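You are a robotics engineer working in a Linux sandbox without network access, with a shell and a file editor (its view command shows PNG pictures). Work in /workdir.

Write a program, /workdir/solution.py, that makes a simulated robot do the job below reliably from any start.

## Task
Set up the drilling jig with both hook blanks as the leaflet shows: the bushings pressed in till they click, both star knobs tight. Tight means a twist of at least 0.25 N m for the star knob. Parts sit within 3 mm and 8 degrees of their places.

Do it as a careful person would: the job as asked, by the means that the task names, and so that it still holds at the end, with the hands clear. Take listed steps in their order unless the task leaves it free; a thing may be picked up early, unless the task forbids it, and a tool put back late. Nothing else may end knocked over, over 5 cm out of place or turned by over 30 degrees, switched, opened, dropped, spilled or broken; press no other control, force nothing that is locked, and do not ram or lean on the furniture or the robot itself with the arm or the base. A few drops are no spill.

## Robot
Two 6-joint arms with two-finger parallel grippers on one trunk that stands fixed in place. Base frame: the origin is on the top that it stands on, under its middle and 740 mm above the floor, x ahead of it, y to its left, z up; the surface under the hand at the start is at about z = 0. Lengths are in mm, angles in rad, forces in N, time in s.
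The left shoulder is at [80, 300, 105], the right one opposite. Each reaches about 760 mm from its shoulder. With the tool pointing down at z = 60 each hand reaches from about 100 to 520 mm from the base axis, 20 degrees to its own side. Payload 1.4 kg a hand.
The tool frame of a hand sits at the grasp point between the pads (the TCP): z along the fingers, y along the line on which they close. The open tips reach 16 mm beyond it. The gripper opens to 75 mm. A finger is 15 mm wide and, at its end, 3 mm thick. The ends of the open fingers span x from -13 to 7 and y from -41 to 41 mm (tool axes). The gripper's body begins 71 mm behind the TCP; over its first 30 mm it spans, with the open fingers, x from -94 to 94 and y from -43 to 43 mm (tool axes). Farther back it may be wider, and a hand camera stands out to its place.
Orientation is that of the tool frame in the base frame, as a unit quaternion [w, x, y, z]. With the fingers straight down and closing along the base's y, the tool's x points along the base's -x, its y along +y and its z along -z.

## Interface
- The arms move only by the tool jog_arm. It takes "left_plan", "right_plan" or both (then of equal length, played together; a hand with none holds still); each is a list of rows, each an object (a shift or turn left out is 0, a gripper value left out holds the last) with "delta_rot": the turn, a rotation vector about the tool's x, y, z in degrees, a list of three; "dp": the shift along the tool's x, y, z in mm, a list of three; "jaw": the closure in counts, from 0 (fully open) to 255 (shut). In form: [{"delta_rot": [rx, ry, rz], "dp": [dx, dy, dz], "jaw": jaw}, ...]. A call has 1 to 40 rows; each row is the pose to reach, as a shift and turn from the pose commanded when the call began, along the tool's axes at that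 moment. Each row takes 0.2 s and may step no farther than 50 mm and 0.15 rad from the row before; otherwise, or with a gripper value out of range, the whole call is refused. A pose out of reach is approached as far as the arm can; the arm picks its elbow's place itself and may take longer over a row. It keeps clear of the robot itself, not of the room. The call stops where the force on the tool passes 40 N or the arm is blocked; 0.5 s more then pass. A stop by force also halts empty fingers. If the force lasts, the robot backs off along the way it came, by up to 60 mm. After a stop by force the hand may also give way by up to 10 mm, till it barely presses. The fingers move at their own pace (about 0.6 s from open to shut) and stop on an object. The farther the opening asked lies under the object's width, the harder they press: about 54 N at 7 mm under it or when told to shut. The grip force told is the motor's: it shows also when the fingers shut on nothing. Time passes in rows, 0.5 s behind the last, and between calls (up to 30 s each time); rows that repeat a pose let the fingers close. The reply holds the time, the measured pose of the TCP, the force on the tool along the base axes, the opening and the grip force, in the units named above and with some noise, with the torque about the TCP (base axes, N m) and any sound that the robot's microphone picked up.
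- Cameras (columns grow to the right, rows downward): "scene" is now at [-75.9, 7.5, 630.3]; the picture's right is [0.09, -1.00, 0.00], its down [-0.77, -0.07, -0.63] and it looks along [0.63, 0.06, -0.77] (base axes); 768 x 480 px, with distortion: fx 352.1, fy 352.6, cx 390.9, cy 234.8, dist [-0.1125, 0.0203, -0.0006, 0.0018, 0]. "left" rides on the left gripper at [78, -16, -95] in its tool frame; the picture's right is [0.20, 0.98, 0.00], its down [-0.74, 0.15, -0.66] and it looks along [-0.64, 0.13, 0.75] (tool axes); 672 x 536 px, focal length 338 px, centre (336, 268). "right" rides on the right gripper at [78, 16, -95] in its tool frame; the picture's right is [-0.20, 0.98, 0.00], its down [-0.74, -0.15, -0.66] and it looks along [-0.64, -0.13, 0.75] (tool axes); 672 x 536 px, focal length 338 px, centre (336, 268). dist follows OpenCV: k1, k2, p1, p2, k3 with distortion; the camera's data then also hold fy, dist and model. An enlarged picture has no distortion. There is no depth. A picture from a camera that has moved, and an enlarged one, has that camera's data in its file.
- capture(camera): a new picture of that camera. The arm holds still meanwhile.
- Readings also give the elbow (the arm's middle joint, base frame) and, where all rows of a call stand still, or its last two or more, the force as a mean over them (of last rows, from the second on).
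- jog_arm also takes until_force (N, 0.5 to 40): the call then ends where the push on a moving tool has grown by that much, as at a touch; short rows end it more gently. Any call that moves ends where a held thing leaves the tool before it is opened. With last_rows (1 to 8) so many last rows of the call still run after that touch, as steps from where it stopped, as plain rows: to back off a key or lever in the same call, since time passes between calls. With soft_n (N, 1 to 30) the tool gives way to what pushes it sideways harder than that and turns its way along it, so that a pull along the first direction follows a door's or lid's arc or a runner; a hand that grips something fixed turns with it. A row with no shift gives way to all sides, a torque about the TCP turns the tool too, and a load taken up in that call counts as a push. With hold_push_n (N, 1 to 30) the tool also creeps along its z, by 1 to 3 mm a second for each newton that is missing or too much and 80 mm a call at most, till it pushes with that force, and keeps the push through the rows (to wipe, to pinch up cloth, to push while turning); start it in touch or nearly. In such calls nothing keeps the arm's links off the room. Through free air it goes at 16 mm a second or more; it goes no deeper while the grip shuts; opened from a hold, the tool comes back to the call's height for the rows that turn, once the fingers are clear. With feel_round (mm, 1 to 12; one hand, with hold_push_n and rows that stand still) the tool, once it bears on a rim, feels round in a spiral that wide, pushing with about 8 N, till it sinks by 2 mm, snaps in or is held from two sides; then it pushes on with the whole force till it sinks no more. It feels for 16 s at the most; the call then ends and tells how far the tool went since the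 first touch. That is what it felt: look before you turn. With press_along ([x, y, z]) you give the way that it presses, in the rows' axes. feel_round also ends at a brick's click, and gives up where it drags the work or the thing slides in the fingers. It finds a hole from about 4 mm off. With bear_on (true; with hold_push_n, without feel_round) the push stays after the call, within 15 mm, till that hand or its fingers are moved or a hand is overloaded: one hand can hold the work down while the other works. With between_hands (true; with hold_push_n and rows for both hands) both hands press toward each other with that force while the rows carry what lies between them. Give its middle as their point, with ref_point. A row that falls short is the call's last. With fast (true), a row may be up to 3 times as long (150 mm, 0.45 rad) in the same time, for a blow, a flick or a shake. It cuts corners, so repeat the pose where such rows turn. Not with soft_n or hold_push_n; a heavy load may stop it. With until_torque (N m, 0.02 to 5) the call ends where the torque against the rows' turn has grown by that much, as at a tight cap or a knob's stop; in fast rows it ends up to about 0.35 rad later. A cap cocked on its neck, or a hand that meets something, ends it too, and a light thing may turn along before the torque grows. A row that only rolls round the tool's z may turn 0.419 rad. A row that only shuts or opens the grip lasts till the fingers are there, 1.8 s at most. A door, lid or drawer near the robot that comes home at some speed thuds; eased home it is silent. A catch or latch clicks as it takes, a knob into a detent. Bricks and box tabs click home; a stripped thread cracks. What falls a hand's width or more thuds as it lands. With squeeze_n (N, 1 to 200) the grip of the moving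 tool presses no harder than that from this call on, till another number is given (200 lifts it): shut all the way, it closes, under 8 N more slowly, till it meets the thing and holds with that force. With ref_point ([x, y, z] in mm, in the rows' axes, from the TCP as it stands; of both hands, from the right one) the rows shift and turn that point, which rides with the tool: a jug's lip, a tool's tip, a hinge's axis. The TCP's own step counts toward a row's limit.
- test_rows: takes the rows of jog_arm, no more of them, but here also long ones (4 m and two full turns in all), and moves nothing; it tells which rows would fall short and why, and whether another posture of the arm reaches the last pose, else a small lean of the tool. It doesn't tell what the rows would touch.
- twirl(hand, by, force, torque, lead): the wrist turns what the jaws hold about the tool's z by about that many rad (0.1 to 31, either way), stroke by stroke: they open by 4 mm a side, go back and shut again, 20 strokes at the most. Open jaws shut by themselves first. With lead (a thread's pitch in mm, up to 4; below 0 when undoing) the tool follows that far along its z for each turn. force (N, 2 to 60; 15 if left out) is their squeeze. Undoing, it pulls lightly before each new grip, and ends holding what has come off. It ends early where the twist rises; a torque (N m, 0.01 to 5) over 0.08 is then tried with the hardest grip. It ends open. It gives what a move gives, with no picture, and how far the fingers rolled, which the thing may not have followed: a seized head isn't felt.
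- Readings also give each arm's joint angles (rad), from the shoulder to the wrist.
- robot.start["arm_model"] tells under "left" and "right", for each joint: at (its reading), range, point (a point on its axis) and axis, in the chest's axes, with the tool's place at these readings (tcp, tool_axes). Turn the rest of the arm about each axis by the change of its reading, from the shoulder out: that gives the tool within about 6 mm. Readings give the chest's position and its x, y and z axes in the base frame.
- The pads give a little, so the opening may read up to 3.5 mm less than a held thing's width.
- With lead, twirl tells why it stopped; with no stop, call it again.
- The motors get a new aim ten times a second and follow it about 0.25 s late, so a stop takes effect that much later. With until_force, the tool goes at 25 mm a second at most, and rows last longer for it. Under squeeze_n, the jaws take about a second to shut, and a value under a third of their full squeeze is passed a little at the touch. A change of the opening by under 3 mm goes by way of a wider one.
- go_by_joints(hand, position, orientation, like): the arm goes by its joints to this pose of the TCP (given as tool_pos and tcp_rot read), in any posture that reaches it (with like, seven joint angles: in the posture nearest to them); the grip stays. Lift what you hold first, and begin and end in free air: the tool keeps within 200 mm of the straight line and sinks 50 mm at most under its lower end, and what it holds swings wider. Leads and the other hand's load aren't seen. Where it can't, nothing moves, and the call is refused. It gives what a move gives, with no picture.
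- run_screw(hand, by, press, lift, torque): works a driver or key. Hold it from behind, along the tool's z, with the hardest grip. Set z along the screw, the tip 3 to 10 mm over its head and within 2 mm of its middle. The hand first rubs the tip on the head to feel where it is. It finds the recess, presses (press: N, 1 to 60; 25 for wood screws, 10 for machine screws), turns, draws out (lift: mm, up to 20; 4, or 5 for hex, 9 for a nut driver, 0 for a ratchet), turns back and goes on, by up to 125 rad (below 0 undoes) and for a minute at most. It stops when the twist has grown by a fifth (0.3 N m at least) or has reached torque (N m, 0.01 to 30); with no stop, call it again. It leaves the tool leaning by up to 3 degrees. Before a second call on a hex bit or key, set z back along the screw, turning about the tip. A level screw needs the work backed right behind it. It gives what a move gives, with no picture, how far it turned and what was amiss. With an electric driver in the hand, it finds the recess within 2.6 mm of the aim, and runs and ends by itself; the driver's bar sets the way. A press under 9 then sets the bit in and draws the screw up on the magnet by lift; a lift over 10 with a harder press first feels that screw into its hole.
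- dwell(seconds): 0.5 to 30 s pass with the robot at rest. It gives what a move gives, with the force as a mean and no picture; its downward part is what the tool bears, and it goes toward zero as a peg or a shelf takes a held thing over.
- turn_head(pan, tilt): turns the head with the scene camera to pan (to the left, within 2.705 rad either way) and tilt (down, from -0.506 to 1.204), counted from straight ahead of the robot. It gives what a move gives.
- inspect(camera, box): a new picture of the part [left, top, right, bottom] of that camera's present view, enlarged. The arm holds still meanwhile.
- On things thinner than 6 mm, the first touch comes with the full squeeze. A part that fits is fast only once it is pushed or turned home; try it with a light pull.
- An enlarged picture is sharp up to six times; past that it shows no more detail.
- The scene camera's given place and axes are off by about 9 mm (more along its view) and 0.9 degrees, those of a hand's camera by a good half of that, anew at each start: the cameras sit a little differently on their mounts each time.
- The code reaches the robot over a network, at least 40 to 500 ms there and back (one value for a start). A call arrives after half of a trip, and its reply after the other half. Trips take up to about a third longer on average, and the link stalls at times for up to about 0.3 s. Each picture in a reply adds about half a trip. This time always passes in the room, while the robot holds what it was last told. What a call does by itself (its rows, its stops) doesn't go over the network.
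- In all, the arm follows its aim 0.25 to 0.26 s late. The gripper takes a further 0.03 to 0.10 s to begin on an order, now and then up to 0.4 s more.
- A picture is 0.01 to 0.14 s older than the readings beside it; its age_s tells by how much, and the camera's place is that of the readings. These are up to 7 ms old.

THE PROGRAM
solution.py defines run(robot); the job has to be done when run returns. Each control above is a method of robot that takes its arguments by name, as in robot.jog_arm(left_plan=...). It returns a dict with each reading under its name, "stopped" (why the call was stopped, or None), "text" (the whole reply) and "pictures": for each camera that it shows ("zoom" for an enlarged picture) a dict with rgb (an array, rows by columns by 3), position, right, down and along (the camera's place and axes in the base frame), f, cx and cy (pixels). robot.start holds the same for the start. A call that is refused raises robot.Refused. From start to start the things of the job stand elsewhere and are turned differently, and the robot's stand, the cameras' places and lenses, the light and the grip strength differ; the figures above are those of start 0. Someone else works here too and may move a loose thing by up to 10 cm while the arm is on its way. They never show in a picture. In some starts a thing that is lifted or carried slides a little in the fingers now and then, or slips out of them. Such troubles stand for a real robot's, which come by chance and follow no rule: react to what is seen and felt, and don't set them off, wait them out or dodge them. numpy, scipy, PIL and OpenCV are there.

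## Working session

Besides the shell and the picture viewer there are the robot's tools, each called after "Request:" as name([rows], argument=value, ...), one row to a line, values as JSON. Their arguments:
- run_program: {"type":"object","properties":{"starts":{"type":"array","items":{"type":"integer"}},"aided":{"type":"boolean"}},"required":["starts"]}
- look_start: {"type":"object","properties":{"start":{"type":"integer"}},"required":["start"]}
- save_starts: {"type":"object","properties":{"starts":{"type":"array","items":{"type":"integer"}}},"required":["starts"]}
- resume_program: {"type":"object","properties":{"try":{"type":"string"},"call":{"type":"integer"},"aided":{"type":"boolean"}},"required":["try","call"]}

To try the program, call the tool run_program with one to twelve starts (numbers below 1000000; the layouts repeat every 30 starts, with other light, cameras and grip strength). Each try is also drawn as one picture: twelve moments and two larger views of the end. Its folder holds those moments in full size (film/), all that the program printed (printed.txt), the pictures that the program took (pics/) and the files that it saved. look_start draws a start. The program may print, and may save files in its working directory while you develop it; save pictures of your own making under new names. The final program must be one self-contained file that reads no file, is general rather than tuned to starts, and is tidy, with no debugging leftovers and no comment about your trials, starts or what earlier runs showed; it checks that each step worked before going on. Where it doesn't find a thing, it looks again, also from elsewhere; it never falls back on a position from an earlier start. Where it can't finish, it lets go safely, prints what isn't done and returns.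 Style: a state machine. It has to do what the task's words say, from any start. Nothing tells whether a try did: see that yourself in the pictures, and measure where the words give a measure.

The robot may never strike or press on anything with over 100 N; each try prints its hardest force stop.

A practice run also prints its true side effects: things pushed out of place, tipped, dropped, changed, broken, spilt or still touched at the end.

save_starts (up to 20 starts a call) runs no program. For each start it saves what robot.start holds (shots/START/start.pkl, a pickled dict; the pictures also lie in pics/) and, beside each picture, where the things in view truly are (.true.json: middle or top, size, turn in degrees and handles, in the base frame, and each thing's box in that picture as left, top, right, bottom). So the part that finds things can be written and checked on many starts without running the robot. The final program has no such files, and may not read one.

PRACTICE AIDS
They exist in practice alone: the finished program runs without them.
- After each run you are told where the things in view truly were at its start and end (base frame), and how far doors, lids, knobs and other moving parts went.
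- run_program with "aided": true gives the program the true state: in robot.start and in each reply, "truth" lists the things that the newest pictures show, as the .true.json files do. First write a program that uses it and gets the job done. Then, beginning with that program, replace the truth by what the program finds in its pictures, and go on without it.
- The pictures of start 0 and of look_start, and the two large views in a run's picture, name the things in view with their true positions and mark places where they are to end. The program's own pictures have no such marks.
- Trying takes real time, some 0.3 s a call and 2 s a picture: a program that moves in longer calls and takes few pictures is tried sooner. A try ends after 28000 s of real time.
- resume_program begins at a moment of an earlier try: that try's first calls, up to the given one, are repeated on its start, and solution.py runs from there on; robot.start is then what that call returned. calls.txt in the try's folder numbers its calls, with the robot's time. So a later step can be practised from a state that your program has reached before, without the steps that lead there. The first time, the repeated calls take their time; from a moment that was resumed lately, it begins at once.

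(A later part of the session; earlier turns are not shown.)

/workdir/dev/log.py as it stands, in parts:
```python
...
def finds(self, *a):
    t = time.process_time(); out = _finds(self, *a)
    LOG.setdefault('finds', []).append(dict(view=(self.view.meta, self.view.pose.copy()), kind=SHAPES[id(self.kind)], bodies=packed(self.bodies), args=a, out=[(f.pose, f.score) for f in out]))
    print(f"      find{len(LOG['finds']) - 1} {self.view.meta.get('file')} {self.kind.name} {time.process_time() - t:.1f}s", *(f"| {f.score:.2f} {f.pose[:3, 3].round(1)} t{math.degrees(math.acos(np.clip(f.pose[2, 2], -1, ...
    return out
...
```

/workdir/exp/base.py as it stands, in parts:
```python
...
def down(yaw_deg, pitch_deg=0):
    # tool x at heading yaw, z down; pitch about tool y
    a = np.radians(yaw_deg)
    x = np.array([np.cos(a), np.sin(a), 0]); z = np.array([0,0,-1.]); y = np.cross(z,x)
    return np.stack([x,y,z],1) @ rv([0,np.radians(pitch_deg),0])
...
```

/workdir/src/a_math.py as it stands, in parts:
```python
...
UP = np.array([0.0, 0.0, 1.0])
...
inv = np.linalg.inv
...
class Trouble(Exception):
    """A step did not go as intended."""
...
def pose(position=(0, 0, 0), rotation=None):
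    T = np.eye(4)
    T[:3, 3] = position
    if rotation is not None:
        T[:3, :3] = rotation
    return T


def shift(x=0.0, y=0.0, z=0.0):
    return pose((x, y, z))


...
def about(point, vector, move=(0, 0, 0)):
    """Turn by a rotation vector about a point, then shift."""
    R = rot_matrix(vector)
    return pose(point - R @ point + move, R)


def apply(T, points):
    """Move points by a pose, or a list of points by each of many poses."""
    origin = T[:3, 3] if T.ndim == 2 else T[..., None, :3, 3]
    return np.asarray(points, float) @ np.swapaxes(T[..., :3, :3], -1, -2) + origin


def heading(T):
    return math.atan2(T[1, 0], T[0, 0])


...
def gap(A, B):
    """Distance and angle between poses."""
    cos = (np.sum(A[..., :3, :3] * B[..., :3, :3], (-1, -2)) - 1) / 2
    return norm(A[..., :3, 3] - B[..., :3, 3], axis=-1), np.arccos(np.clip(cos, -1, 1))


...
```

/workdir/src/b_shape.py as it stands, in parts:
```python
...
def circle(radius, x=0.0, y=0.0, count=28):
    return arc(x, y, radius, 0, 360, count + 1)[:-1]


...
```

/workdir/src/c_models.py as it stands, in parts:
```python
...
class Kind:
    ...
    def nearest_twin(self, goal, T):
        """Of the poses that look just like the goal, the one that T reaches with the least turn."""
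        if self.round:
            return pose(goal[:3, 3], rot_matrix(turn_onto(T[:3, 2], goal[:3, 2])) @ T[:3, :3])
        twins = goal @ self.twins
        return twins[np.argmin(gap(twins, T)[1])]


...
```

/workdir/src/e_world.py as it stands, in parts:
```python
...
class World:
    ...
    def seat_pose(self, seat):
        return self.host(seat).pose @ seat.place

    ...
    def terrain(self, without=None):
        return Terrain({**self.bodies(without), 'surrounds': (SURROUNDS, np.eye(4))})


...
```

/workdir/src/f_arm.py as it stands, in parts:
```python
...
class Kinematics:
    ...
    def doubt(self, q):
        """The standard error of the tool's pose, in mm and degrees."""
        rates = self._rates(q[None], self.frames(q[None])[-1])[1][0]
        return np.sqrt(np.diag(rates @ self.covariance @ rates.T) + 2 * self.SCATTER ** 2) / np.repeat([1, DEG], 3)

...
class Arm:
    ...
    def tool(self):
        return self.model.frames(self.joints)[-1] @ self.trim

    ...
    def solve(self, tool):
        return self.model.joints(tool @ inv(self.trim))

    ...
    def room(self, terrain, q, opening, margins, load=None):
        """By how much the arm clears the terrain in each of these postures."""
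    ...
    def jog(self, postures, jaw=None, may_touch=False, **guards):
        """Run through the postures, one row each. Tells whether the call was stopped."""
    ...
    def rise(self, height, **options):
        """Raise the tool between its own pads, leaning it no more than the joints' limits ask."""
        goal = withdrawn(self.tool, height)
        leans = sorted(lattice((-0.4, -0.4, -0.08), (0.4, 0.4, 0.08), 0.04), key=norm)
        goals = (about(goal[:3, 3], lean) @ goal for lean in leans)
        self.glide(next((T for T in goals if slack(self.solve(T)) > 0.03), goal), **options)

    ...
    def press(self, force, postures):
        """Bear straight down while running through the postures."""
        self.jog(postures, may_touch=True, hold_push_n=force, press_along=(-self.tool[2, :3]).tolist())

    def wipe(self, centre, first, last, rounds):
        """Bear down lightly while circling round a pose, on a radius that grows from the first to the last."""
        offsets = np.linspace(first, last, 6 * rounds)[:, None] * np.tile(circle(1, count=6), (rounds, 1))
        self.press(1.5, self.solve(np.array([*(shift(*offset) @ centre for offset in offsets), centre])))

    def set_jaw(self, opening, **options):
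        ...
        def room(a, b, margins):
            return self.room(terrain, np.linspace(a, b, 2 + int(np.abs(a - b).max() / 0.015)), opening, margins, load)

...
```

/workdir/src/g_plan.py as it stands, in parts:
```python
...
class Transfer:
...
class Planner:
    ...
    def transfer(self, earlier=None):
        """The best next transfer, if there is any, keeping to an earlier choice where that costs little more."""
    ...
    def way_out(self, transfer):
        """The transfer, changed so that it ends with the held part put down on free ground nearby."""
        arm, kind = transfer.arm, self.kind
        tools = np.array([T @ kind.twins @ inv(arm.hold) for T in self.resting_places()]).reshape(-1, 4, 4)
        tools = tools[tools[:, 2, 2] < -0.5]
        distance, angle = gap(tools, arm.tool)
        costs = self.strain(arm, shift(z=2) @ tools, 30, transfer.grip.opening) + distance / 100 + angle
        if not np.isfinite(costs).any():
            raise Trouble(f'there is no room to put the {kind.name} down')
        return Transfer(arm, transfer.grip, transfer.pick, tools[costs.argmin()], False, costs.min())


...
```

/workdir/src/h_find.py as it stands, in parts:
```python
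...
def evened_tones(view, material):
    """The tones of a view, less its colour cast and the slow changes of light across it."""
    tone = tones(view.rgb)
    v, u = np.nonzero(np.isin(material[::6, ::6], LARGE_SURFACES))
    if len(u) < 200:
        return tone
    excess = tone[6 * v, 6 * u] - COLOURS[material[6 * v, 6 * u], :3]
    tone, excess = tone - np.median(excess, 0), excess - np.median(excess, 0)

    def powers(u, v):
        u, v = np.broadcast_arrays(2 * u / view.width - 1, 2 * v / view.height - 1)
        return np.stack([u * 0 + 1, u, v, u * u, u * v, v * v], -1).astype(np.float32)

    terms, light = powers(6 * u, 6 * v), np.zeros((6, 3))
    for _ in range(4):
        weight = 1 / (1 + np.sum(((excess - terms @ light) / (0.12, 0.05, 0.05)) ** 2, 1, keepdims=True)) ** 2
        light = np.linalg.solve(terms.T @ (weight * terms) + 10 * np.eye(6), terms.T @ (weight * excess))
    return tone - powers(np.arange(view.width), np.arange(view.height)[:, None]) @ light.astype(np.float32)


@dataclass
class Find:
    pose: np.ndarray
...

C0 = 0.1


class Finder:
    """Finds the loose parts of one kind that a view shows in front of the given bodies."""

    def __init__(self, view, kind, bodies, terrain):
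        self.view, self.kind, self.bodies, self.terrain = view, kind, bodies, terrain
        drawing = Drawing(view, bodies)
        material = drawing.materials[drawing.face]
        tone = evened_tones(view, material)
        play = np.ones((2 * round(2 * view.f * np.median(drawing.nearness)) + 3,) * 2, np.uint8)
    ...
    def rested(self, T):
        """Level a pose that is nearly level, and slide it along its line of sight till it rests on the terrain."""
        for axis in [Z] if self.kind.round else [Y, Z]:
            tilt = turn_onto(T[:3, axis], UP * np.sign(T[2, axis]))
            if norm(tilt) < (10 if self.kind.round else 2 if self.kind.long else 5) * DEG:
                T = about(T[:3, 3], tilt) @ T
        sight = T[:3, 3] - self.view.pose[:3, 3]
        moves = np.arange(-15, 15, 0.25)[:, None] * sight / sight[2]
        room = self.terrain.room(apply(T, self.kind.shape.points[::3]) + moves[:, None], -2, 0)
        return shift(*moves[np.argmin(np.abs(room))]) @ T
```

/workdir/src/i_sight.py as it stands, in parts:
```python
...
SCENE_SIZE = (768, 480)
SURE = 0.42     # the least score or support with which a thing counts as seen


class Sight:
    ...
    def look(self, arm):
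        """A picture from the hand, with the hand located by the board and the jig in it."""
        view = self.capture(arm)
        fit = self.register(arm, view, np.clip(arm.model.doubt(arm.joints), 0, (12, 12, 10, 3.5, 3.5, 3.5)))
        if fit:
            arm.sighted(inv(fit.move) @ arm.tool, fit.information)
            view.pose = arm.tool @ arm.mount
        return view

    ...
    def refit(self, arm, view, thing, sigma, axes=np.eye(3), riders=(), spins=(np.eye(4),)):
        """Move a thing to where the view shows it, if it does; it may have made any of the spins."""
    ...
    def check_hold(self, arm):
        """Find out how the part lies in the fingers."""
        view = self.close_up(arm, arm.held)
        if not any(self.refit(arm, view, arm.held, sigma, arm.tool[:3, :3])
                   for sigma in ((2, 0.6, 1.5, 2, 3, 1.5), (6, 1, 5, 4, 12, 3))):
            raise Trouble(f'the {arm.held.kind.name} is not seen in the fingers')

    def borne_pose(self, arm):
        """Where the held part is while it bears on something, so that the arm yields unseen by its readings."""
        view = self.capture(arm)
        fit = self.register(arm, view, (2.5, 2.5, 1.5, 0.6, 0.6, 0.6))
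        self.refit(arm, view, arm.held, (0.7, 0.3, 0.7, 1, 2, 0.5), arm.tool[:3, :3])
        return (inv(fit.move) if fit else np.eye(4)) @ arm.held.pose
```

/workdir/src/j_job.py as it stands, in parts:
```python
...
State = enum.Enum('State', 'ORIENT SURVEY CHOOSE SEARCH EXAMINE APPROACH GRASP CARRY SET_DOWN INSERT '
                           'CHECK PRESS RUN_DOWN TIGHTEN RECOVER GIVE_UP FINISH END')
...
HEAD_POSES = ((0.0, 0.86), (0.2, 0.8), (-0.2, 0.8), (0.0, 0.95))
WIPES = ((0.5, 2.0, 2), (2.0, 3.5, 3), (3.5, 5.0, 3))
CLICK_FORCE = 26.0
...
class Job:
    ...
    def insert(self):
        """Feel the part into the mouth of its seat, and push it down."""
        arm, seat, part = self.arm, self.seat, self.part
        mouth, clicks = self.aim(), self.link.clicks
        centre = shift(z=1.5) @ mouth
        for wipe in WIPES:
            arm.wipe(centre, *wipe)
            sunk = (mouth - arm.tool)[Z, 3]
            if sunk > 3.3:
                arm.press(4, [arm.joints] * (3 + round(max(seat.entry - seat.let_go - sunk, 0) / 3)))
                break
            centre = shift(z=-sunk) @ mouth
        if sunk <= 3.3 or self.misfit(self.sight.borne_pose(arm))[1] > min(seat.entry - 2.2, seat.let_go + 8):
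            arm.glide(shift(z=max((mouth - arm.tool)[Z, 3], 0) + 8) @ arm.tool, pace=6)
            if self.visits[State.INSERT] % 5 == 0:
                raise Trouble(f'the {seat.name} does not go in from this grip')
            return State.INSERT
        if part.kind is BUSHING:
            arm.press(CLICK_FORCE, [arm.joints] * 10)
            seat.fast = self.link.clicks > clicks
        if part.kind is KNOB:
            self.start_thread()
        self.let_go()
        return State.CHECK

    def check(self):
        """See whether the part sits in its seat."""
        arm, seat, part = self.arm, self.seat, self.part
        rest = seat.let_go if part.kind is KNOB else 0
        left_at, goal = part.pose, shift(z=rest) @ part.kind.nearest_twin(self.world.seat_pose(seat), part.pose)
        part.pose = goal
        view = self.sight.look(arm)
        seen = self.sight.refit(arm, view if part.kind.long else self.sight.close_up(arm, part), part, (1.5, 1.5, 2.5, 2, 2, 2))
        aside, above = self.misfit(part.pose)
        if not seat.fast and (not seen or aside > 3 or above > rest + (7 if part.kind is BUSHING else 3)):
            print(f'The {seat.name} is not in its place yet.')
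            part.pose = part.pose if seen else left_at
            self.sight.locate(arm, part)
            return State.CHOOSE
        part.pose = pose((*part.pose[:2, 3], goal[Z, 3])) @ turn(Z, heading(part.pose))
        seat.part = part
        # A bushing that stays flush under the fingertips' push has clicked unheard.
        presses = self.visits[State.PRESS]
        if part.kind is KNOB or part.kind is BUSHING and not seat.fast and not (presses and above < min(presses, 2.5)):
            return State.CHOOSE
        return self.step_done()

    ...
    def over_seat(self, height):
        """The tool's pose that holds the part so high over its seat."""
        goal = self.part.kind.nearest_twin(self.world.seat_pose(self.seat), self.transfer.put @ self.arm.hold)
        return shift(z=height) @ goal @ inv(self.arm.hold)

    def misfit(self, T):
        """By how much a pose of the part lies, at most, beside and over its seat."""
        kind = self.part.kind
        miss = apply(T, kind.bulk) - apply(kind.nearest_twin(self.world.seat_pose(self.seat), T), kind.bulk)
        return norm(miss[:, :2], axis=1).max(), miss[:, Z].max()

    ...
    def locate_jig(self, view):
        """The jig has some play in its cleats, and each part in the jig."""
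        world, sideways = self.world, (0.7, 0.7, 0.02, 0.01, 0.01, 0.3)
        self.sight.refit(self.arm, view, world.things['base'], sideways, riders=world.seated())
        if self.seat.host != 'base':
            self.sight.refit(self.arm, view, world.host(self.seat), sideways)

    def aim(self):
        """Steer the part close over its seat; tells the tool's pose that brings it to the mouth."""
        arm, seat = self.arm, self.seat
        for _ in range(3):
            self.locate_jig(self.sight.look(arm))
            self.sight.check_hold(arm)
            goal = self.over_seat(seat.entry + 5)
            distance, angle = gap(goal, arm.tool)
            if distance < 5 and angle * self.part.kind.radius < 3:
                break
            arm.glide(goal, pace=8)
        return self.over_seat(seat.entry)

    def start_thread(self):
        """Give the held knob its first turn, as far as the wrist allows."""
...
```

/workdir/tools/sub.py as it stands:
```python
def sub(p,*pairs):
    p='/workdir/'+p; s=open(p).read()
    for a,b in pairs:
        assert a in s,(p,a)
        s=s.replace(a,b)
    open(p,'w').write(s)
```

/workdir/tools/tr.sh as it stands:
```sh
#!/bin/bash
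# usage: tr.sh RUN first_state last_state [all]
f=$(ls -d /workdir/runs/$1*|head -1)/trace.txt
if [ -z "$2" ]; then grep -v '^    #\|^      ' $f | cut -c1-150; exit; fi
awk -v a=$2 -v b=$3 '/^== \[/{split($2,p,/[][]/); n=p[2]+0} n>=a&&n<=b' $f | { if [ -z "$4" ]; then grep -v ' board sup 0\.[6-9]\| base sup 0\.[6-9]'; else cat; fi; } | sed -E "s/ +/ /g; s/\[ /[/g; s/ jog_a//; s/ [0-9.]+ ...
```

```bash
cd /workdir; export OMP_NUM_THREADS=1; python - <<'E'
exec(open('tools/sub.py').read())
sub('src/h_find.py',("C0 = 0.1\n\n\nclass Finder:","class Finder:"),("C0 ** 2","0.01"),
('''        room = self.terrain.room(apply(T, self.kind.shape.points[::3]) + moves[:, None], -2, 0)
        return shift(*moves[np.argmin(np.abs(room))]) @ T
''','''        points = apply(T, self.kind.shape.points[::3]) + moves[:, None]
        sunk, afloat = -self.terrain.room(points, -4, 0), self.terrain.room(points, 2, 0)
        return shift(*moves[np.argmin(np.maximum(np.maximum(sunk, afloat), 0) + 0.05 * np.abs(moves[:, Z]))]) @ T
'''))
sub('src/i_sight.py',("np.clip(arm.model.doubt(arm.joints), 0, (12, 12, 10, 3.5, 3.5, 3.5))","np.clip(arm.model.doubt(arm.joints), BACKLASH, (12, 12, 10, 3.5, 3.5, 3.5))"),
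("(2.5, 2.5, 1.5, 0.6, 0.6, 0.6))","BACKLASH)"),
("counts as seen\n","counts as seen\nBACKLASH = (2.5, 2.5, 2, 0.55, 0.55, 0.55)    # the least doubt of a hand's pose, in mm and degrees\n"),
('''        if not any(self.refit(arm, view, arm.held, sigma, arm.tool[:3, :3])
                   for sigma in ((2, 0.6, 1.5, 2, 3, 1.5), (6, 1, 5, 4, 12, 3))):
            raise Trouble(f'the {arm.held.kind.name} is not seen in the fingers')
''','''        for _ in range(4):
            before = arm.hold
            if not any(self.refit(arm, view, arm.held, sigma, arm.tool[:3, :3])
                       for sigma in ((2, 0.6, 1.5, 2, 3, 1.5), (6, 1, 5, 4, 12, 3))):
                raise Trouble(f'the {arm.held.kind.name} is not seen in the fingers')
            if gap(before, arm.hold)[0] < 0.8:
                break
'''))
sub('src/f_arm.py',('''    def wipe(self, centre, first, last, rounds):
        """Bear down lightly while circling round a pose, on a radius that grows from the first to the last."""
        offsets = np.linspace(first, last, 6 * rounds)[:, None] * np.tile(circle(1, count=6), (rounds, 1))
        self.press(1.5, self.solve(np.array([*(shift(*offset) @ centre for offset in offsets), centre])))
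''','''    def spiral(self, centre, radius, rounds):
        """Postures that circle in to a pose. They leave each joint in the middle of its friction and backlash."""
        offsets = np.linspace(radius, 0.5, 6 * rounds)[:, None] * np.tile(circle(1, count=6), (rounds, 1))
        return self.solve(np.array([*(shift(*offset) @ centre for offset in offsets), centre]))
'''))
sub('src/g_plan.py',('''        if not np.isfinite(costs).any():
            raise Trouble(f'there is no room to put the {kind.name} down')
        return Transfer(arm, transfer.grip, transfer.pick, tools[costs.argmin()], False, costs.min())
''','''        put = tools[costs.argmin()] if np.isfinite(costs).any() else transfer.pick
        return Transfer(arm, transfer.grip, transfer.pick, put, False, 0.0)
'''),("put down on free ground nearby.","put down nearby, or where it came from."))
s=open('src/j_job.py').read()
a=s.index("        mouth, clicks = self.aim()"); b=s.index("        if part.kind is BUSHING:\n            arm.press(CLICK")
s=s[:a]+'''        self.aim()
        if not (self.find_mouth() and self.slide_down()):
            arm.rise(max(seat.entry - self.misfit(part.pose)[1], 0) + 8, pace=6)
            if self.visits[State.INSERT] % 4 == 0:
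                raise Trouble(f'the {seat.name} does not go in from this grip')
            return State.INSERT
        clicks = self.link.clicks
'''+s[b:]
open('src/j_job.py','w').write(s)
sub('src/j_job.py',
("WIPES = ((0.5, 2.0, 2), (2.0, 3.5, 3), (3.5, 5.0, 3))","SPIRALS = ((3.0, 3), (3.8, 4), (4.6, 5), (5.6, 6))     # radius and rounds"),
('''        """Steer the part close over its seat; tells the tool's pose that brings it to the mouth."""''','''        """Steer the part close over its seat."""'''),
('''        for _ in range(3):
            self.locate_jig(''','''        for _ in range(3):
            arm.jog(arm.spiral(arm.tool, *SPIRALS[0]), may_touch=True)
            self.locate_jig('''),
('''        return self.over_seat(seat.entry)

''','''
    def find_mouth(self):
        """Circle on the rim with a light touch, aiming anew after each spiral. Tells whether the part has entered."""
        arm, seat = self.arm, self.seat
        centre = self.over_seat(seat.entry + 1.5)
        for spiral in SPIRALS:
            arm.press(1.5, arm.spiral(centre, *spiral))
            borne = self.sight.borne_pose(arm)
            if self.misfit(borne)[1] < seat.entry - 2.4:
                return True
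            move = self.part.kind.nearest_twin(self.world.seat_pose(seat), borne) @ inv(borne)
            middle = borne[:3, 3]
            centre = about(middle, UP * heading(move), (apply(move, middle) - middle) * (1, 1, 0)) @ arm.tool
        return False

    def slide_down(self):
        """Push the part on, wriggling it past whatever it catches on. Tells whether it is near its place."""
        arm, seat, stalls = self.arm, self.seat, 0
        while stalls < 3:
            height = arm.tool[Z, 3]
            arm.press(4, arm.spiral(arm.tool, 2 + stalls, 2 + stalls))
            stalls += height - arm.tool[Z, 3] < 1.5
            if self.misfit(self.part.pose)[1] < seat.let_go + 2.5 + 2 * stalls:
                break
        return self.misfit(self.sight.borne_pose(arm))[1] < min(seat.entry - 2.4, seat.let_go + 8)

'''),
('''        view = self.sight.look(arm)
        seen =''','''        view = self.sight.look(arm)
        self.locate_jig(view)
        seen ='''))
E
python tools/fake.py 0 | cut -c1-500; tools/tr.sh 015_start8 | sed -n 18,60p
```

```text
The jig is set up.
sim 579s real 52s pictures 105 []
== [11] call 66 t104 RECOVER nest plate 
== [12] call 67 t104 CARRY nest plate 
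== [13] call 69 t108 SET_DOWN nest plate 
== [14] call 75 t113 CHOOSE nest plate 
== [15] call 75 t113 APPROACH nest plate left lean 8 cost 1.9 final True
== [16] call 77 t114 GRASP nest plate left lean 7 cost 1.9 final True
== [17] call 85 t121 CARRY nest plate 
carry: the left arm was stopped: stopped in row 1 (left hand): the held thing left the tool; the commanded pose is now the measured one
== [18] call 86 t123 RECOVER nest plate 
== [19] call 88 t125 SURVEY nest plate 
== [20] call 92 t129 CHOOSE nest plate 
== [21] call 92 t129 APPROACH nest plate left lean 8 cost 1.9 final True
== [22] call 94 t142 GRASP nest plate left lean 8 cost 2.0 final True
== [23] call 100 t148 CARRY nest plate 
== [24] call 102 t152 INSERT nest plate 
   misfit [ 1.1 30.3]
== [25] call 108 t161 INSERT nest plate 
   misfit [ 0.9 29.5]
== [26] call 117 t172 INSERT nest plate 
   misfit [ 1.5 30.4]
== [27] call 123 t181 INSERT nest plate 
   misfit [ 1.6 30.3]
== [28] call 132 t192 INSERT nest plate 
   misfit [ 1.6 14.8]
insert: the nest plate does not go in from this grip
== [29] call 141 t202 RECOVER nest plate 
== [30] call 142 t203 CARRY nest plate 
== [31] call 144 t208 SET_DOWN nest plate 
== [32] call 150 t213 CHOOSE nest plate 
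== [33] call 150 t213 APPROACH nest plate left lean 7 cost 1.9 final True
== [34] call 152 t214 GRASP nest plate left lean 7 cost 2.0 final True
== [35] call 158 t219 CARRY nest plate 
== [36] call 160 t224 INSERT nest plate 
   misfit [ 0.9 29.6]
== [37] call 166 t233 INSERT nest plate 
   misfit [ 0.9 29.9]
== [38] call 172 t242 INSERT nest plate 
   misfit [ 0.8 29.7]
== [39] call 178 t251 INSERT nest plate 
   misfit [ 0.9 29.8]
== [40] call 184 t260 GIVE_UP nest plate 
== [41] call 188 t264 FINISH nest plate 
Not done: the nest plate is not in place; the left blank is not in place; the right blank is not in place; the guide bar is not in place; the left bus
```

```bash
cd /workdir
python tools/build.py dev/log.py
```

```text
1990 lines
```

Request:
run_program(starts=[0,8,4,13,2,16,9,14])

```text
start 0: the program ran to its end; ended at 261 s after 134 calls; force stops 0; side effects: none; picture: runs/016_start0/film.png
truly, at the start (base frame, mm): red nest plate middle [308.0, 248.0, 23.0], turned 0.0 degrees; guide bar middle [308.0, -132.0, 24.0], turned 0.0 degrees; hook blank middle [148.0, 134.0, 16.0], turned -14.0 degrees; hook blank middle [379.0, 426.0, 10.0], turned -16.0 degrees; drill bushing middle [318.0, -278.0, 20.0], turned 8.0 degrees; star knob middle [158.0, -303.0, 13.0], turned 145.0 degrees; drill bushing middle [415.0, 9.0, 20.0], turned -135.0 degrees; star knob middle [426.0, -50.0, 24.0], turned -115.0 degrees; jig base middle [323.0, 48.0, 41.0], turned -90.0 degrees; jig build board middle [308.0, 48.0, 11.0], turned -90.0 degrees; drilling jig leaflet middle [577.0, 6.0, 133.0], turned -88.0 degrees
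truly, at the end (base frame, mm): red nest plate middle [326.0, 47.0, 33.0], turned -90.0 degrees; guide bar middle [308.0, -132.0, 24.0], turned 0.0 degrees; hook blank middle [326.0, 4.0, 39.0], turned -89.0 degrees; hook blank middle [325.0, 91.0, 39.0], turned -90.0 degrees; drill bushing middle [318.0, -278.0, 20.0], turned 8.0 degrees; star knob middle [158.0, -303.0, 13.0], turned 145.0 degrees; drill bushing middle [415.0, 9.0, 20.0], turned -135.0 degrees; star knob middle [426.0, -50.0, 24.0], turned -115.0 degrees; drilling jig leaflet middle [577.0, 6.0, 133.0], turned -88.0 degrees
t where it was seen / approach: the hook blank is not where it was seen / survey: the right arm finds no clear way / survey: the right arm finds no clear way / survey: the right arm finds no clear way / survey: the right arm finds no clear way / survey: the right arm finds no clear way / survey: the right arm finds no clear way / survey: the right arm finds no clear way / survey: the right arm finds no clear way / survey: the right arm finds no clear way / survey: the right arm finds no clear way / survey: the right arm finds no clear way / survey: the right arm finds no clear way / Not done: the right blank is not in place; the guide bar is not in place; the left bushing is not in place; th

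start 8: the program ran to its end; ended at 540 s after 294 calls; force stops 0; side effects: none; picture: runs/016_start8/film.png
truly, at the start (base frame, mm): red nest plate middle [358.0, 248.0, 23.0], turned 0.0 degrees; guide bar middle [358.0, -132.0, 24.0], turned 0.0 degrees; hook blank middle [234.0, 337.0, 21.0], turned -18.0 degrees; hook blank middle [342.0, 359.0, 21.0], turned -129.0 degrees; drill bushing middle [259.0, -257.0, 20.0], turned 53.0 degrees; star knob middle [325.0, -287.0, 24.0], turned -103.0 degrees; drill bushing middle [200.0, -232.0, 9.0], turned 67.0 degrees; star knob middle [212.0, -45.0, 13.0], turned 136.0 degrees; jig base middle [373.0, 48.0, 41.0], turned -90.0 degrees; jig build board middle [358.0, 48.0, 11.0], turned -90.0 degrees; drilling jig leaflet middle [624.0, 65.0, 133.0], turned -91.0 degrees
truly, at the end (base frame, mm): red nest plate middle [376.0, 49.0, 33.0], turned -90.0 degrees; guide bar middle [369.0, 49.0, 53.0], turned 90.0 degrees; hook blank middle [377.0, 6.0, 39.0], turned -90.0 degrees; hook blank middle [377.0, 91.0, 39.0], turned -90.0 degrees; drill bushing middle [259.0, -257.0, 20.0], turned 53.0 degrees; star knob middle [325.0, -287.0, 24.0], turned -103.0 degrees; drill bushing middle [369.0, 6.0, 58.0], turned -174.0 degrees; star knob middle [212.0, -45.0, 13.0], turned 136.0 degrees; drilling jig leaflet middle [624.0, 65.0, 133.0], turned -91.0 degrees
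rom 1 to 30 / press: jog_arm was refused: 31.0 is not a number from 1 to 30 / press: jog_arm was refused: 31.0 is not a number from 1 to 30 / press: jog_arm was refused: 31.0 is not a number from 1 to 30 / press: jog_arm was refused: 31.0 is not a number from 1 to 30 / press: jog_arm was refused: 31.0 is not a number from 1 to 30 / press: jog_arm was refused: 31.0 is not a number from 1 to 30 / press: jog_arm was refused: 31.0 is not a number from 1 to 30 / press: jog_arm was refused: 31.0 is not a number from 1 to 30 / press: jog_arm was refused: 31.0 is not a number from 1 to 30 / Not done: the left bushing is not pressed home; the right bushing is not in place; the left knob is not in pla

start 4: the program ran to its end; ended at 464 s after 188 calls; force stops 0; side effects: none; picture: runs/016_start4/film.png
truly, at the start (base frame, mm): red nest plate middle [358.0, 248.0, 23.0], turned 0.0 degrees; guide bar middle [358.0, -132.0, 24.0], turned 0.0 degrees; hook blank middle [292.0, 412.0, 16.0], turned 25.0 degrees; hook blank middle [412.0, 364.0, 21.0], turned -68.0 degrees; drill bushing middle [287.0, -279.0, 20.0], turned 34.0 degrees; star knob middle [439.0, -188.0, 24.0], turned -145.0 degrees; drill bushing middle [303.0, -322.0, 9.0], turned -136.0 degrees; star knob middle [344.0, -248.0, 24.0], turned -8.0 degrees; jig base middle [373.0, 48.0, 41.0], turned -90.0 degrees; jig build board middle [358.0, 48.0, 11.0], turned -90.0 degrees; drilling jig leaflet middle [630.0, -41.0, 133.0], turned -91.0 degrees
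truly, at the end (base frame, mm): red nest plate middle [375.0, 49.0, 33.0], turned -90.0 degrees; guide bar middle [358.0, -132.0, 24.0], turned 0.0 degrees; hook blank middle [375.0, 92.0, 39.0], turned -90.0 degrees; hook blank middle [375.0, 7.0, 39.0], turned -90.0 degrees; drill bushing middle [287.0, -279.0, 20.0], turned 34.0 degrees; star knob middle [439.0, -188.0, 24.0], turned -145.0 degrees; drill bushing middle [303.0, -322.0, 9.0], turned -136.0 degrees; star knob middle [344.0, -248.0, 24.0], turned -8.0 degrees; drilling jig leaflet middle [630.0, -41.0, 133.0], turned -91.0 degrees
ere it was seen / approach: the hook blank is not where it was seen / approach: the hook blank is not where it was seen / approach: the hook blank is not where it was seen / approach: the hook blank is not where it was seen / approach: the hook blank is not where it was seen / approach: the hook blank is not where it was seen / approach: the hook blank is not where it was seen / approach: the hook blank is not where it was seen / approach: the hook blank is not where it was seen / approach: the hook blank is not where it was seen / approach: the hook blank is not where it was seen / Not done: the right blank is not in place; the guide bar is not in place; the left bushing is not in place; th

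start 13: the program ran to its end; ended at 488 s after 168 calls; force stops 0; side effects: none; picture: runs/016_start13/film.png
truly, at the start (base frame, mm): red nest plate middle [308.0, 198.0, 23.0], turned 0.0 degrees; guide bar middle [308.0, -182.0, 24.0], turned 0.0 degrees; hook blank middle [154.0, 240.0, 10.0], turned -104.0 degrees; hook blank middle [414.0, 354.0, 16.0], turned -34.0 degrees; drill bushing middle [469.0, -329.0, 9.0], turned -45.0 degrees; star knob middle [188.0, -329.0, 24.0], turned 137.0 degrees; drill bushing middle [429.0, 41.0, 20.0], turned 100.0 degrees; star knob middle [212.0, -48.0, 24.0], turned -55.0 degrees; drilling jig leaflet middle [568.0, -67.0, 133.0], turned -94.0 degrees; jig base middle [323.0, -2.0, 41.0], turned -90.0 degrees; jig build board middle [308.0, -2.0, 11.0], turned -90.0 degrees
truly, at the end (base frame, mm): red nest plate middle [327.0, -1.0, 33.0], turned -90.0 degrees; guide bar middle [308.0, -182.0, 24.0], turned 0.0 degrees; hook blank middle [154.0, 240.0, 10.0], turned -104.0 degrees; hook blank middle [326.0, 42.0, 39.0], turned -90.0 degrees; drill bushing middle [469.0, -329.0, 9.0], turned -45.0 degrees; star knob middle [188.0, -329.0, 24.0], turned 137.0 degrees; drill bushing middle [429.0, 41.0, 20.0], turned 100.0 degrees; star knob middle [212.0, -48.0, 24.0], turned -55.0 degrees; drilling jig leaflet middle [568.0, -67.0, 133.0], turned -94.0 degrees
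grasp: the left arm fell short / approach: the left arm fell short / approach: the left arm fell short / approach: the left arm fell short / approach: the left arm fell short / approach: the left arm fell short / approach: the left arm fell short / approach: the left arm fell short / approach: the left arm fell short / approach: the left arm fell short / approach: the left arm fell short / approach: the left arm fell short / approach: the left arm fell short / approach: the left arm fell short / Not done: the right blank is not in place; the guide bar is not in place; the left bushing is not in place; th

start 2: the program ran to its end; ended at 513 s after 156 calls; force stops 0; side effects: none; picture: runs/016_start2/film.png
truly, at the start (base frame, mm): red nest plate middle [258.0, 98.0, 23.0], turned 0.0 degrees; guide bar middle [258.0, -282.0, 24.0], turned 0.0 degrees; hook blank middle [217.0, 269.0, 10.0], turned -8.0 degrees; hook blank middle [380.0, -13.0, 21.0], turned -125.0 degrees; drill bushing middle [367.0, -133.0, 20.0], turned 62.0 degrees; star knob middle [215.0, -476.0, 19.0], turned 3.0 degrees; drill bushing middle [164.0, -232.0, 20.0], turned 177.0 degrees; star knob middle [322.0, -465.0, 13.0], turned 59.0 degrees; drilling jig leaflet middle [528.0, -102.0, 133.0], turned -90.0 degrees; jig base middle [273.0, -102.0, 41.0], turned -90.0 degrees; jig build board middle [258.0, -102.0, 11.0], turned -90.0 degrees
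truly, at the end (base frame, mm): red nest plate middle [258.0, 98.0, 23.0], turned 0.0 degrees; guide bar middle [258.0, -282.0, 24.0], turned 0.0 degrees; hook blank middle [217.0, 269.0, 10.0], turned -8.0 degrees; hook blank middle [380.0, -13.0, 21.0], turned -125.0 degrees; drill bushing middle [367.0, -133.0, 20.0], turned 62.0 degrees; star knob middle [215.0, -476.0, 19.0], turned 3.0 degrees; drill bushing middle [164.0, -232.0, 20.0], turned 177.0 degrees; star knob middle [322.0, -465.0, 13.0], turned 59.0 degrees; drilling jig leaflet middle [528.0, -102.0, 133.0], turned -90.0 degrees
ere it was seen / approach: the nest plate is not where it was seen / approach: the nest plate is not where it was seen / approach: the nest plate is not where it was seen / approach: the nest plate is not where it was seen / approach: the nest plate is not where it was seen / approach: the nest plate is not where it was seen / approach: the nest plate is not where it was seen / approach: the nest plate is not where it was seen / approach: the nest plate is not where it was seen / approach: the nest plate is not where it was seen / approach: the nest plate is not where it was seen / Not done: the nest plate is not in place; the left blank is not in place; the right blank is not in place; the

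start 16: the program ran to its end; ended at 773 s after 390 calls; force stops 0; side effects: none; picture: runs/016_start16/film.png
truly, at the start (base frame, mm): red nest plate middle [358.0, 148.0, 23.0], turned 0.0 degrees; guide bar middle [358.0, -232.0, 24.0], turned 0.0 degrees; hook blank middle [511.0, 285.0, 20.0], turned 100.0 degrees; hook blank middle [378.0, 335.0, 10.0], turned 43.0 degrees; drill bushing middle [290.0, -306.0, 20.0], turned -131.0 degrees; star knob middle [505.0, -411.0, 13.0], turned -166.0 degrees; drill bushing middle [519.0, -102.0, 9.0], turned 54.0 degrees; star knob middle [242.0, -176.0, 24.0], turned 65.0 degrees; jig base middle [373.0, -52.0, 41.0], turned -90.0 degrees; jig build board middle [358.0, -52.0, 11.0], turned -90.0 degrees; drilling jig leaflet middle [625.0, -68.0, 133.0], turned -89.0 degrees
truly, at the end (base frame, mm): red nest plate middle [378.0, -53.0, 33.0], turned -90.0 degrees; guide bar middle [370.0, -53.0, 53.0], turned 90.0 degrees; hook blank middle [378.0, -96.0, 39.0], turned -90.0 degrees; hook blank middle [378.0, -9.0, 39.0], turned -90.0 degrees; drill bushing middle [290.0, -306.0, 20.0], turned -131.0 degrees; star knob middle [505.0, -411.0, 13.0], turned -166.0 degrees; drill bushing middle [370.0, -96.0, 58.0], turned -96.0 degrees; star knob middle [242.0, -176.0, 24.0], turned 65.0 degrees; drilling jig leaflet middle [625.0, -68.0, 133.0], turned -89.0 degrees
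rom 1 to 30 / press: jog_arm was refused: 31.0 is not a number from 1 to 30 / press: jog_arm was refused: 31.0 is not a number from 1 to 30 / press: jog_arm was refused: 31.0 is not a number from 1 to 30 / press: jog_arm was refused: 31.0 is not a number from 1 to 30 / press: jog_arm was refused: 31.0 is not a number from 1 to 30 / press: jog_arm was refused: 31.0 is not a number from 1 to 30 / press: jog_arm was refused: 31.0 is not a number from 1 to 30 / press: jog_arm was refused: 31.0 is not a number from 1 to 30 / press: jog_arm was refused: 31.0 is not a number from 1 to 30 / Not done: the left bushing is not pressed home; the right bushing is not in place; the left knob is not in pla

start 9: the program ran to its end; ended at 525 s after 244 calls; force stops 0; side effects: none; picture: runs/016_start9/film.png
truly, at the start (base frame, mm): red nest plate middle [358.0, 198.0, 23.0], turned 0.0 degrees; guide bar middle [358.0, -182.0, 24.0], turned 0.0 degrees; hook blank middle [196.0, 52.0, 15.0], turned 16.0 degrees; hook blank middle [389.0, 319.0, 21.0], turned -86.0 degrees; drill bushing middle [513.0, 0.0, 12.0], turned -141.0 degrees; star knob middle [450.0, -388.0, 13.0], turned -42.0 degrees; drill bushing middle [237.0, -139.0, 20.0], turned 0.0 degrees; star knob middle [226.0, -377.0, 20.0], turned 178.0 degrees; jig base middle [373.0, -2.0, 41.0], turned -90.0 degrees; jig build board middle [358.0, -2.0, 11.0], turned -90.0 degrees; drilling jig leaflet middle [620.0, -9.0, 133.0], turned -91.0 degrees
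truly, at the end (base frame, mm): red nest plate middle [376.0, -1.0, 33.0], turned -90.0 degrees; guide bar middle [367.0, -2.0, 53.0], turned 90.0 degrees; hook blank middle [375.0, -44.0, 39.0], turned -90.0 degrees; hook blank middle [376.0, 42.0, 39.0], turned -90.0 degrees; drill bushing middle [513.0, 0.0, 12.0], turned -141.0 degrees; star knob middle [450.0, -388.0, 13.0], turned -42.0 degrees; drill bushing middle [237.0, -139.0, 20.0], turned 0.0 degrees; star knob middle [226.0, -377.0, 20.0], turned 178.0 degrees; drilling jig leaflet middle [620.0, -9.0, 133.0], turned -91.0 degrees
approach: the nest plate is not where it was seen / approach: the nest plate is not where it was seen / approach: the nest plate is not where it was seen / approach: the drill bushing is not where it was seen / approach: the drill bushing is not where it was seen / Not done: the left bushing is not in place; the right bushing is not in place; the left knob is not in place;

start 14: the program ran to its end; ended at 444 s after 156 calls; force stops 0; side effects: none; picture: runs/016_start14/film.png
truly, at the start (base frame, mm): red nest plate middle [258.0, 98.0, 23.0], turned 0.0 degrees; guide bar middle [258.0, -282.0, 24.0], turned 0.0 degrees; hook blank middle [134.0, -41.0, 21.0], turned 92.0 degrees; hook blank middle [229.0, 231.0, 21.0], turned -172.0 degrees; drill bushing middle [279.0, -434.0, 20.0], turned -104.0 degrees; drill bushing middle [369.0, -124.0, 20.0], turned 80.0 degrees; star knob middle [248.0, -385.0, 24.0], turned 179.0 degrees; jig base middle [273.0, -102.0, 41.0], turned -90.0 degrees; jig build board middle [258.0, -102.0, 11.0], turned -90.0 degrees
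truly, at the end (base frame, mm): red nest plate middle [258.0, 98.0, 23.0], turned 0.0 degrees; guide bar middle [258.0, -282.0, 24.0], turned 0.0 degrees; hook blank middle [134.0, -41.0, 21.0], turned 92.0 degrees; hook blank middle [229.0, 231.0, 21.0], turned -172.0 degrees; drill bushing middle [279.0, -434.0, 20.0], turned -104.0 degrees; star knob middle [121.0, -367.0, 21.0], turned 59.0 degrees; drill bushing middle [369.0, -124.0, 20.0], turned 80.0 degrees; star knob middle [248.0, -385.0, 24.0], turned 179.0 degrees; drilling jig leaflet middle [516.0, -139.0, 133.0], turned -94.0 degrees; jig base middle [273.0, -102.0, 41.0], turned -90.0 degrees
ere it was seen / approach: the nest plate is not where it was seen / approach: the nest plate is not where it was seen / approach: the nest plate is not where it was seen / approach: the nest plate is not where it was seen / approach: the nest plate is not where it was seen / approach: the nest plate is not where it was seen / approach: the nest plate is not where it was seen / approach: the nest plate is not where it was seen / approach: the nest plate is not where it was seen / approach: the nest plate is not where it was seen / approach: the nest plate is not where it was seen / Not done: the nest plate is not in place; the left blank is not in place; the right blank is not in place; the
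```

```bash
cd /workdir; tools/tr.sh 016_start2 1 7 all | grep -v ' find[0-9]* [0-9]* [a-z ]*$' | cut -c1-170| grep -v 'find.*\(blank\|bar\|bushing\|knob\)'; tools/tr.sh 016_start14 3 3 all; tools/tr.sh 016_start9 3 3 all
```

```text
== [1] call 16 t34 SURVEY 
 find0 018 nest plate 0.4s | 0.65 [4.9 201.9 15.2] t0 y-0
 find1 019 nest plate 0.4s | 0.69 [4.9 201.9 15.3] t0 y-0
== [2] call 19 t34 CHOOSE 
== [3] call 19 t34 APPROACH nest plate right lean -7 cost 2.1 final True
 #20 t57.8 r n25 tool [41.16 189.54 104.49] F [0.6, 1.0, 0.8] Tz -0.01 w 65.0 0.0 
 #21 t58.9 r n2 tool [2.33 202.22 79.22] F [-0.3, -3.6, -0.8] Tz -0.05 w 65.0 0.0 
 fit210 023 board sup 0.74 n410 [-0.07 0.68 2.22] [0.93 -0.28 -0.12]
 fit211 023 nest plate 0 sup 0.27 n361 [-4.28 -0.65 0.79] [0.03 0.35 0.71]
approach: the nest plate is not where it was seen
== [4] call 22 t59 RECOVER nest plate 
 #23 t60.5 r n1 tool [2.19 202. 76.62] F [-1.0, -2.8, 0.2] Tz 0.04 w 75.0 0.0 
 #24 t62.0 r n4 tool [2.18 201.71 101.94] F [-0.7, -3.1, -2.1] Tz 0.0 w 75.0 0.2 
== [5] call 24 t62 SURVEY nest plate 
 #25 t67.8 r n25 tool [230.52 -147.2 345.24] F [0.7, 0.2, 0.7] Tz -0.05 w 75.0 0.1 
 #26 t69.1 r n3 tool [218.15 -193.64 380.12] F [1.2, 0.2, 0.6] Tz 0.0 w 75.0 0.0 
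 find15 028 nest plate 0.3s | 0.64 [4.8 201.9 15.3] t0 y-0
 find16 029 nest plate 0.4s | 0.70 [4.9 201.9 15.3] t0 y-0
== [6] call 29 t69 CHOOSE nest plate 
== [7] call 29 t69 APPROACH nest plate right lean -8 cost 2.1 final True
 #30 t90.8 r n25 tool [39.57 188.06 101.01] F [-1.3, -2.9, -1.3] Tz -0.03 w 65.0 0.1 
 #31 t92.0 r n2 tool [0.9 200.55 81.78] F [-2.1, -3.7, -1.1] Tz -0.01 w 65.0 0.1 
 fit406 033 board sup 0.75 n416 [0.84 -1.04 0.48] [0.39 -0.2 -0.02]
 fit407 033 nest plate 0 sup 0.30 n348 [-7.72 -0.5 0.81] [0.04 0.39 0.6 ]
approach: the nest plate is not where it was seen
== [3] call 19 t35 APPROACH nest plate right lean -7 cost 2.4 final True
 #20 t51.5 r n25 tool [57.76 180.32 112.13] F [1.6, 1.8, 1.0] Tz -0.04 w 65.1 0.0 
 #21 t52.8 r n3 tool [0.62 199.34 81.72] F [-0.7, -2.3, -1.1] Tz 0.0 w 65.1 0.1 
 fit132 023 board sup 0.69 n373 [4.4 0.33 1.98] [0.21 -0.58 -0.1 ]
 fit133 023 nest plate 0 sup 0.27 n352 [-4.35 0.3 0.69] [0.06 0.21 0.59]
approach: the nest plate is not where it was seen
== [3] call 19 t31 APPROACH nest plate left lean 8 cost 2.0 final True
 #20 t51.2 l n12 tool [2.97 201.77 85. ] F [1.3, 0.0, 1.3] Tz 0.01 w 65.0 0.1 
 fit210 022 board sup 0.80 n376 [0.8 -1.37 -0.12] [0.6 -0.23 0.2 ]
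 fit211 022 nest plate 0 sup 0.41 n298 [-1.27 -1.59 1.44] [-0.01 -1.29 -0.33]
approach: the nest plate is not where it was seen
```

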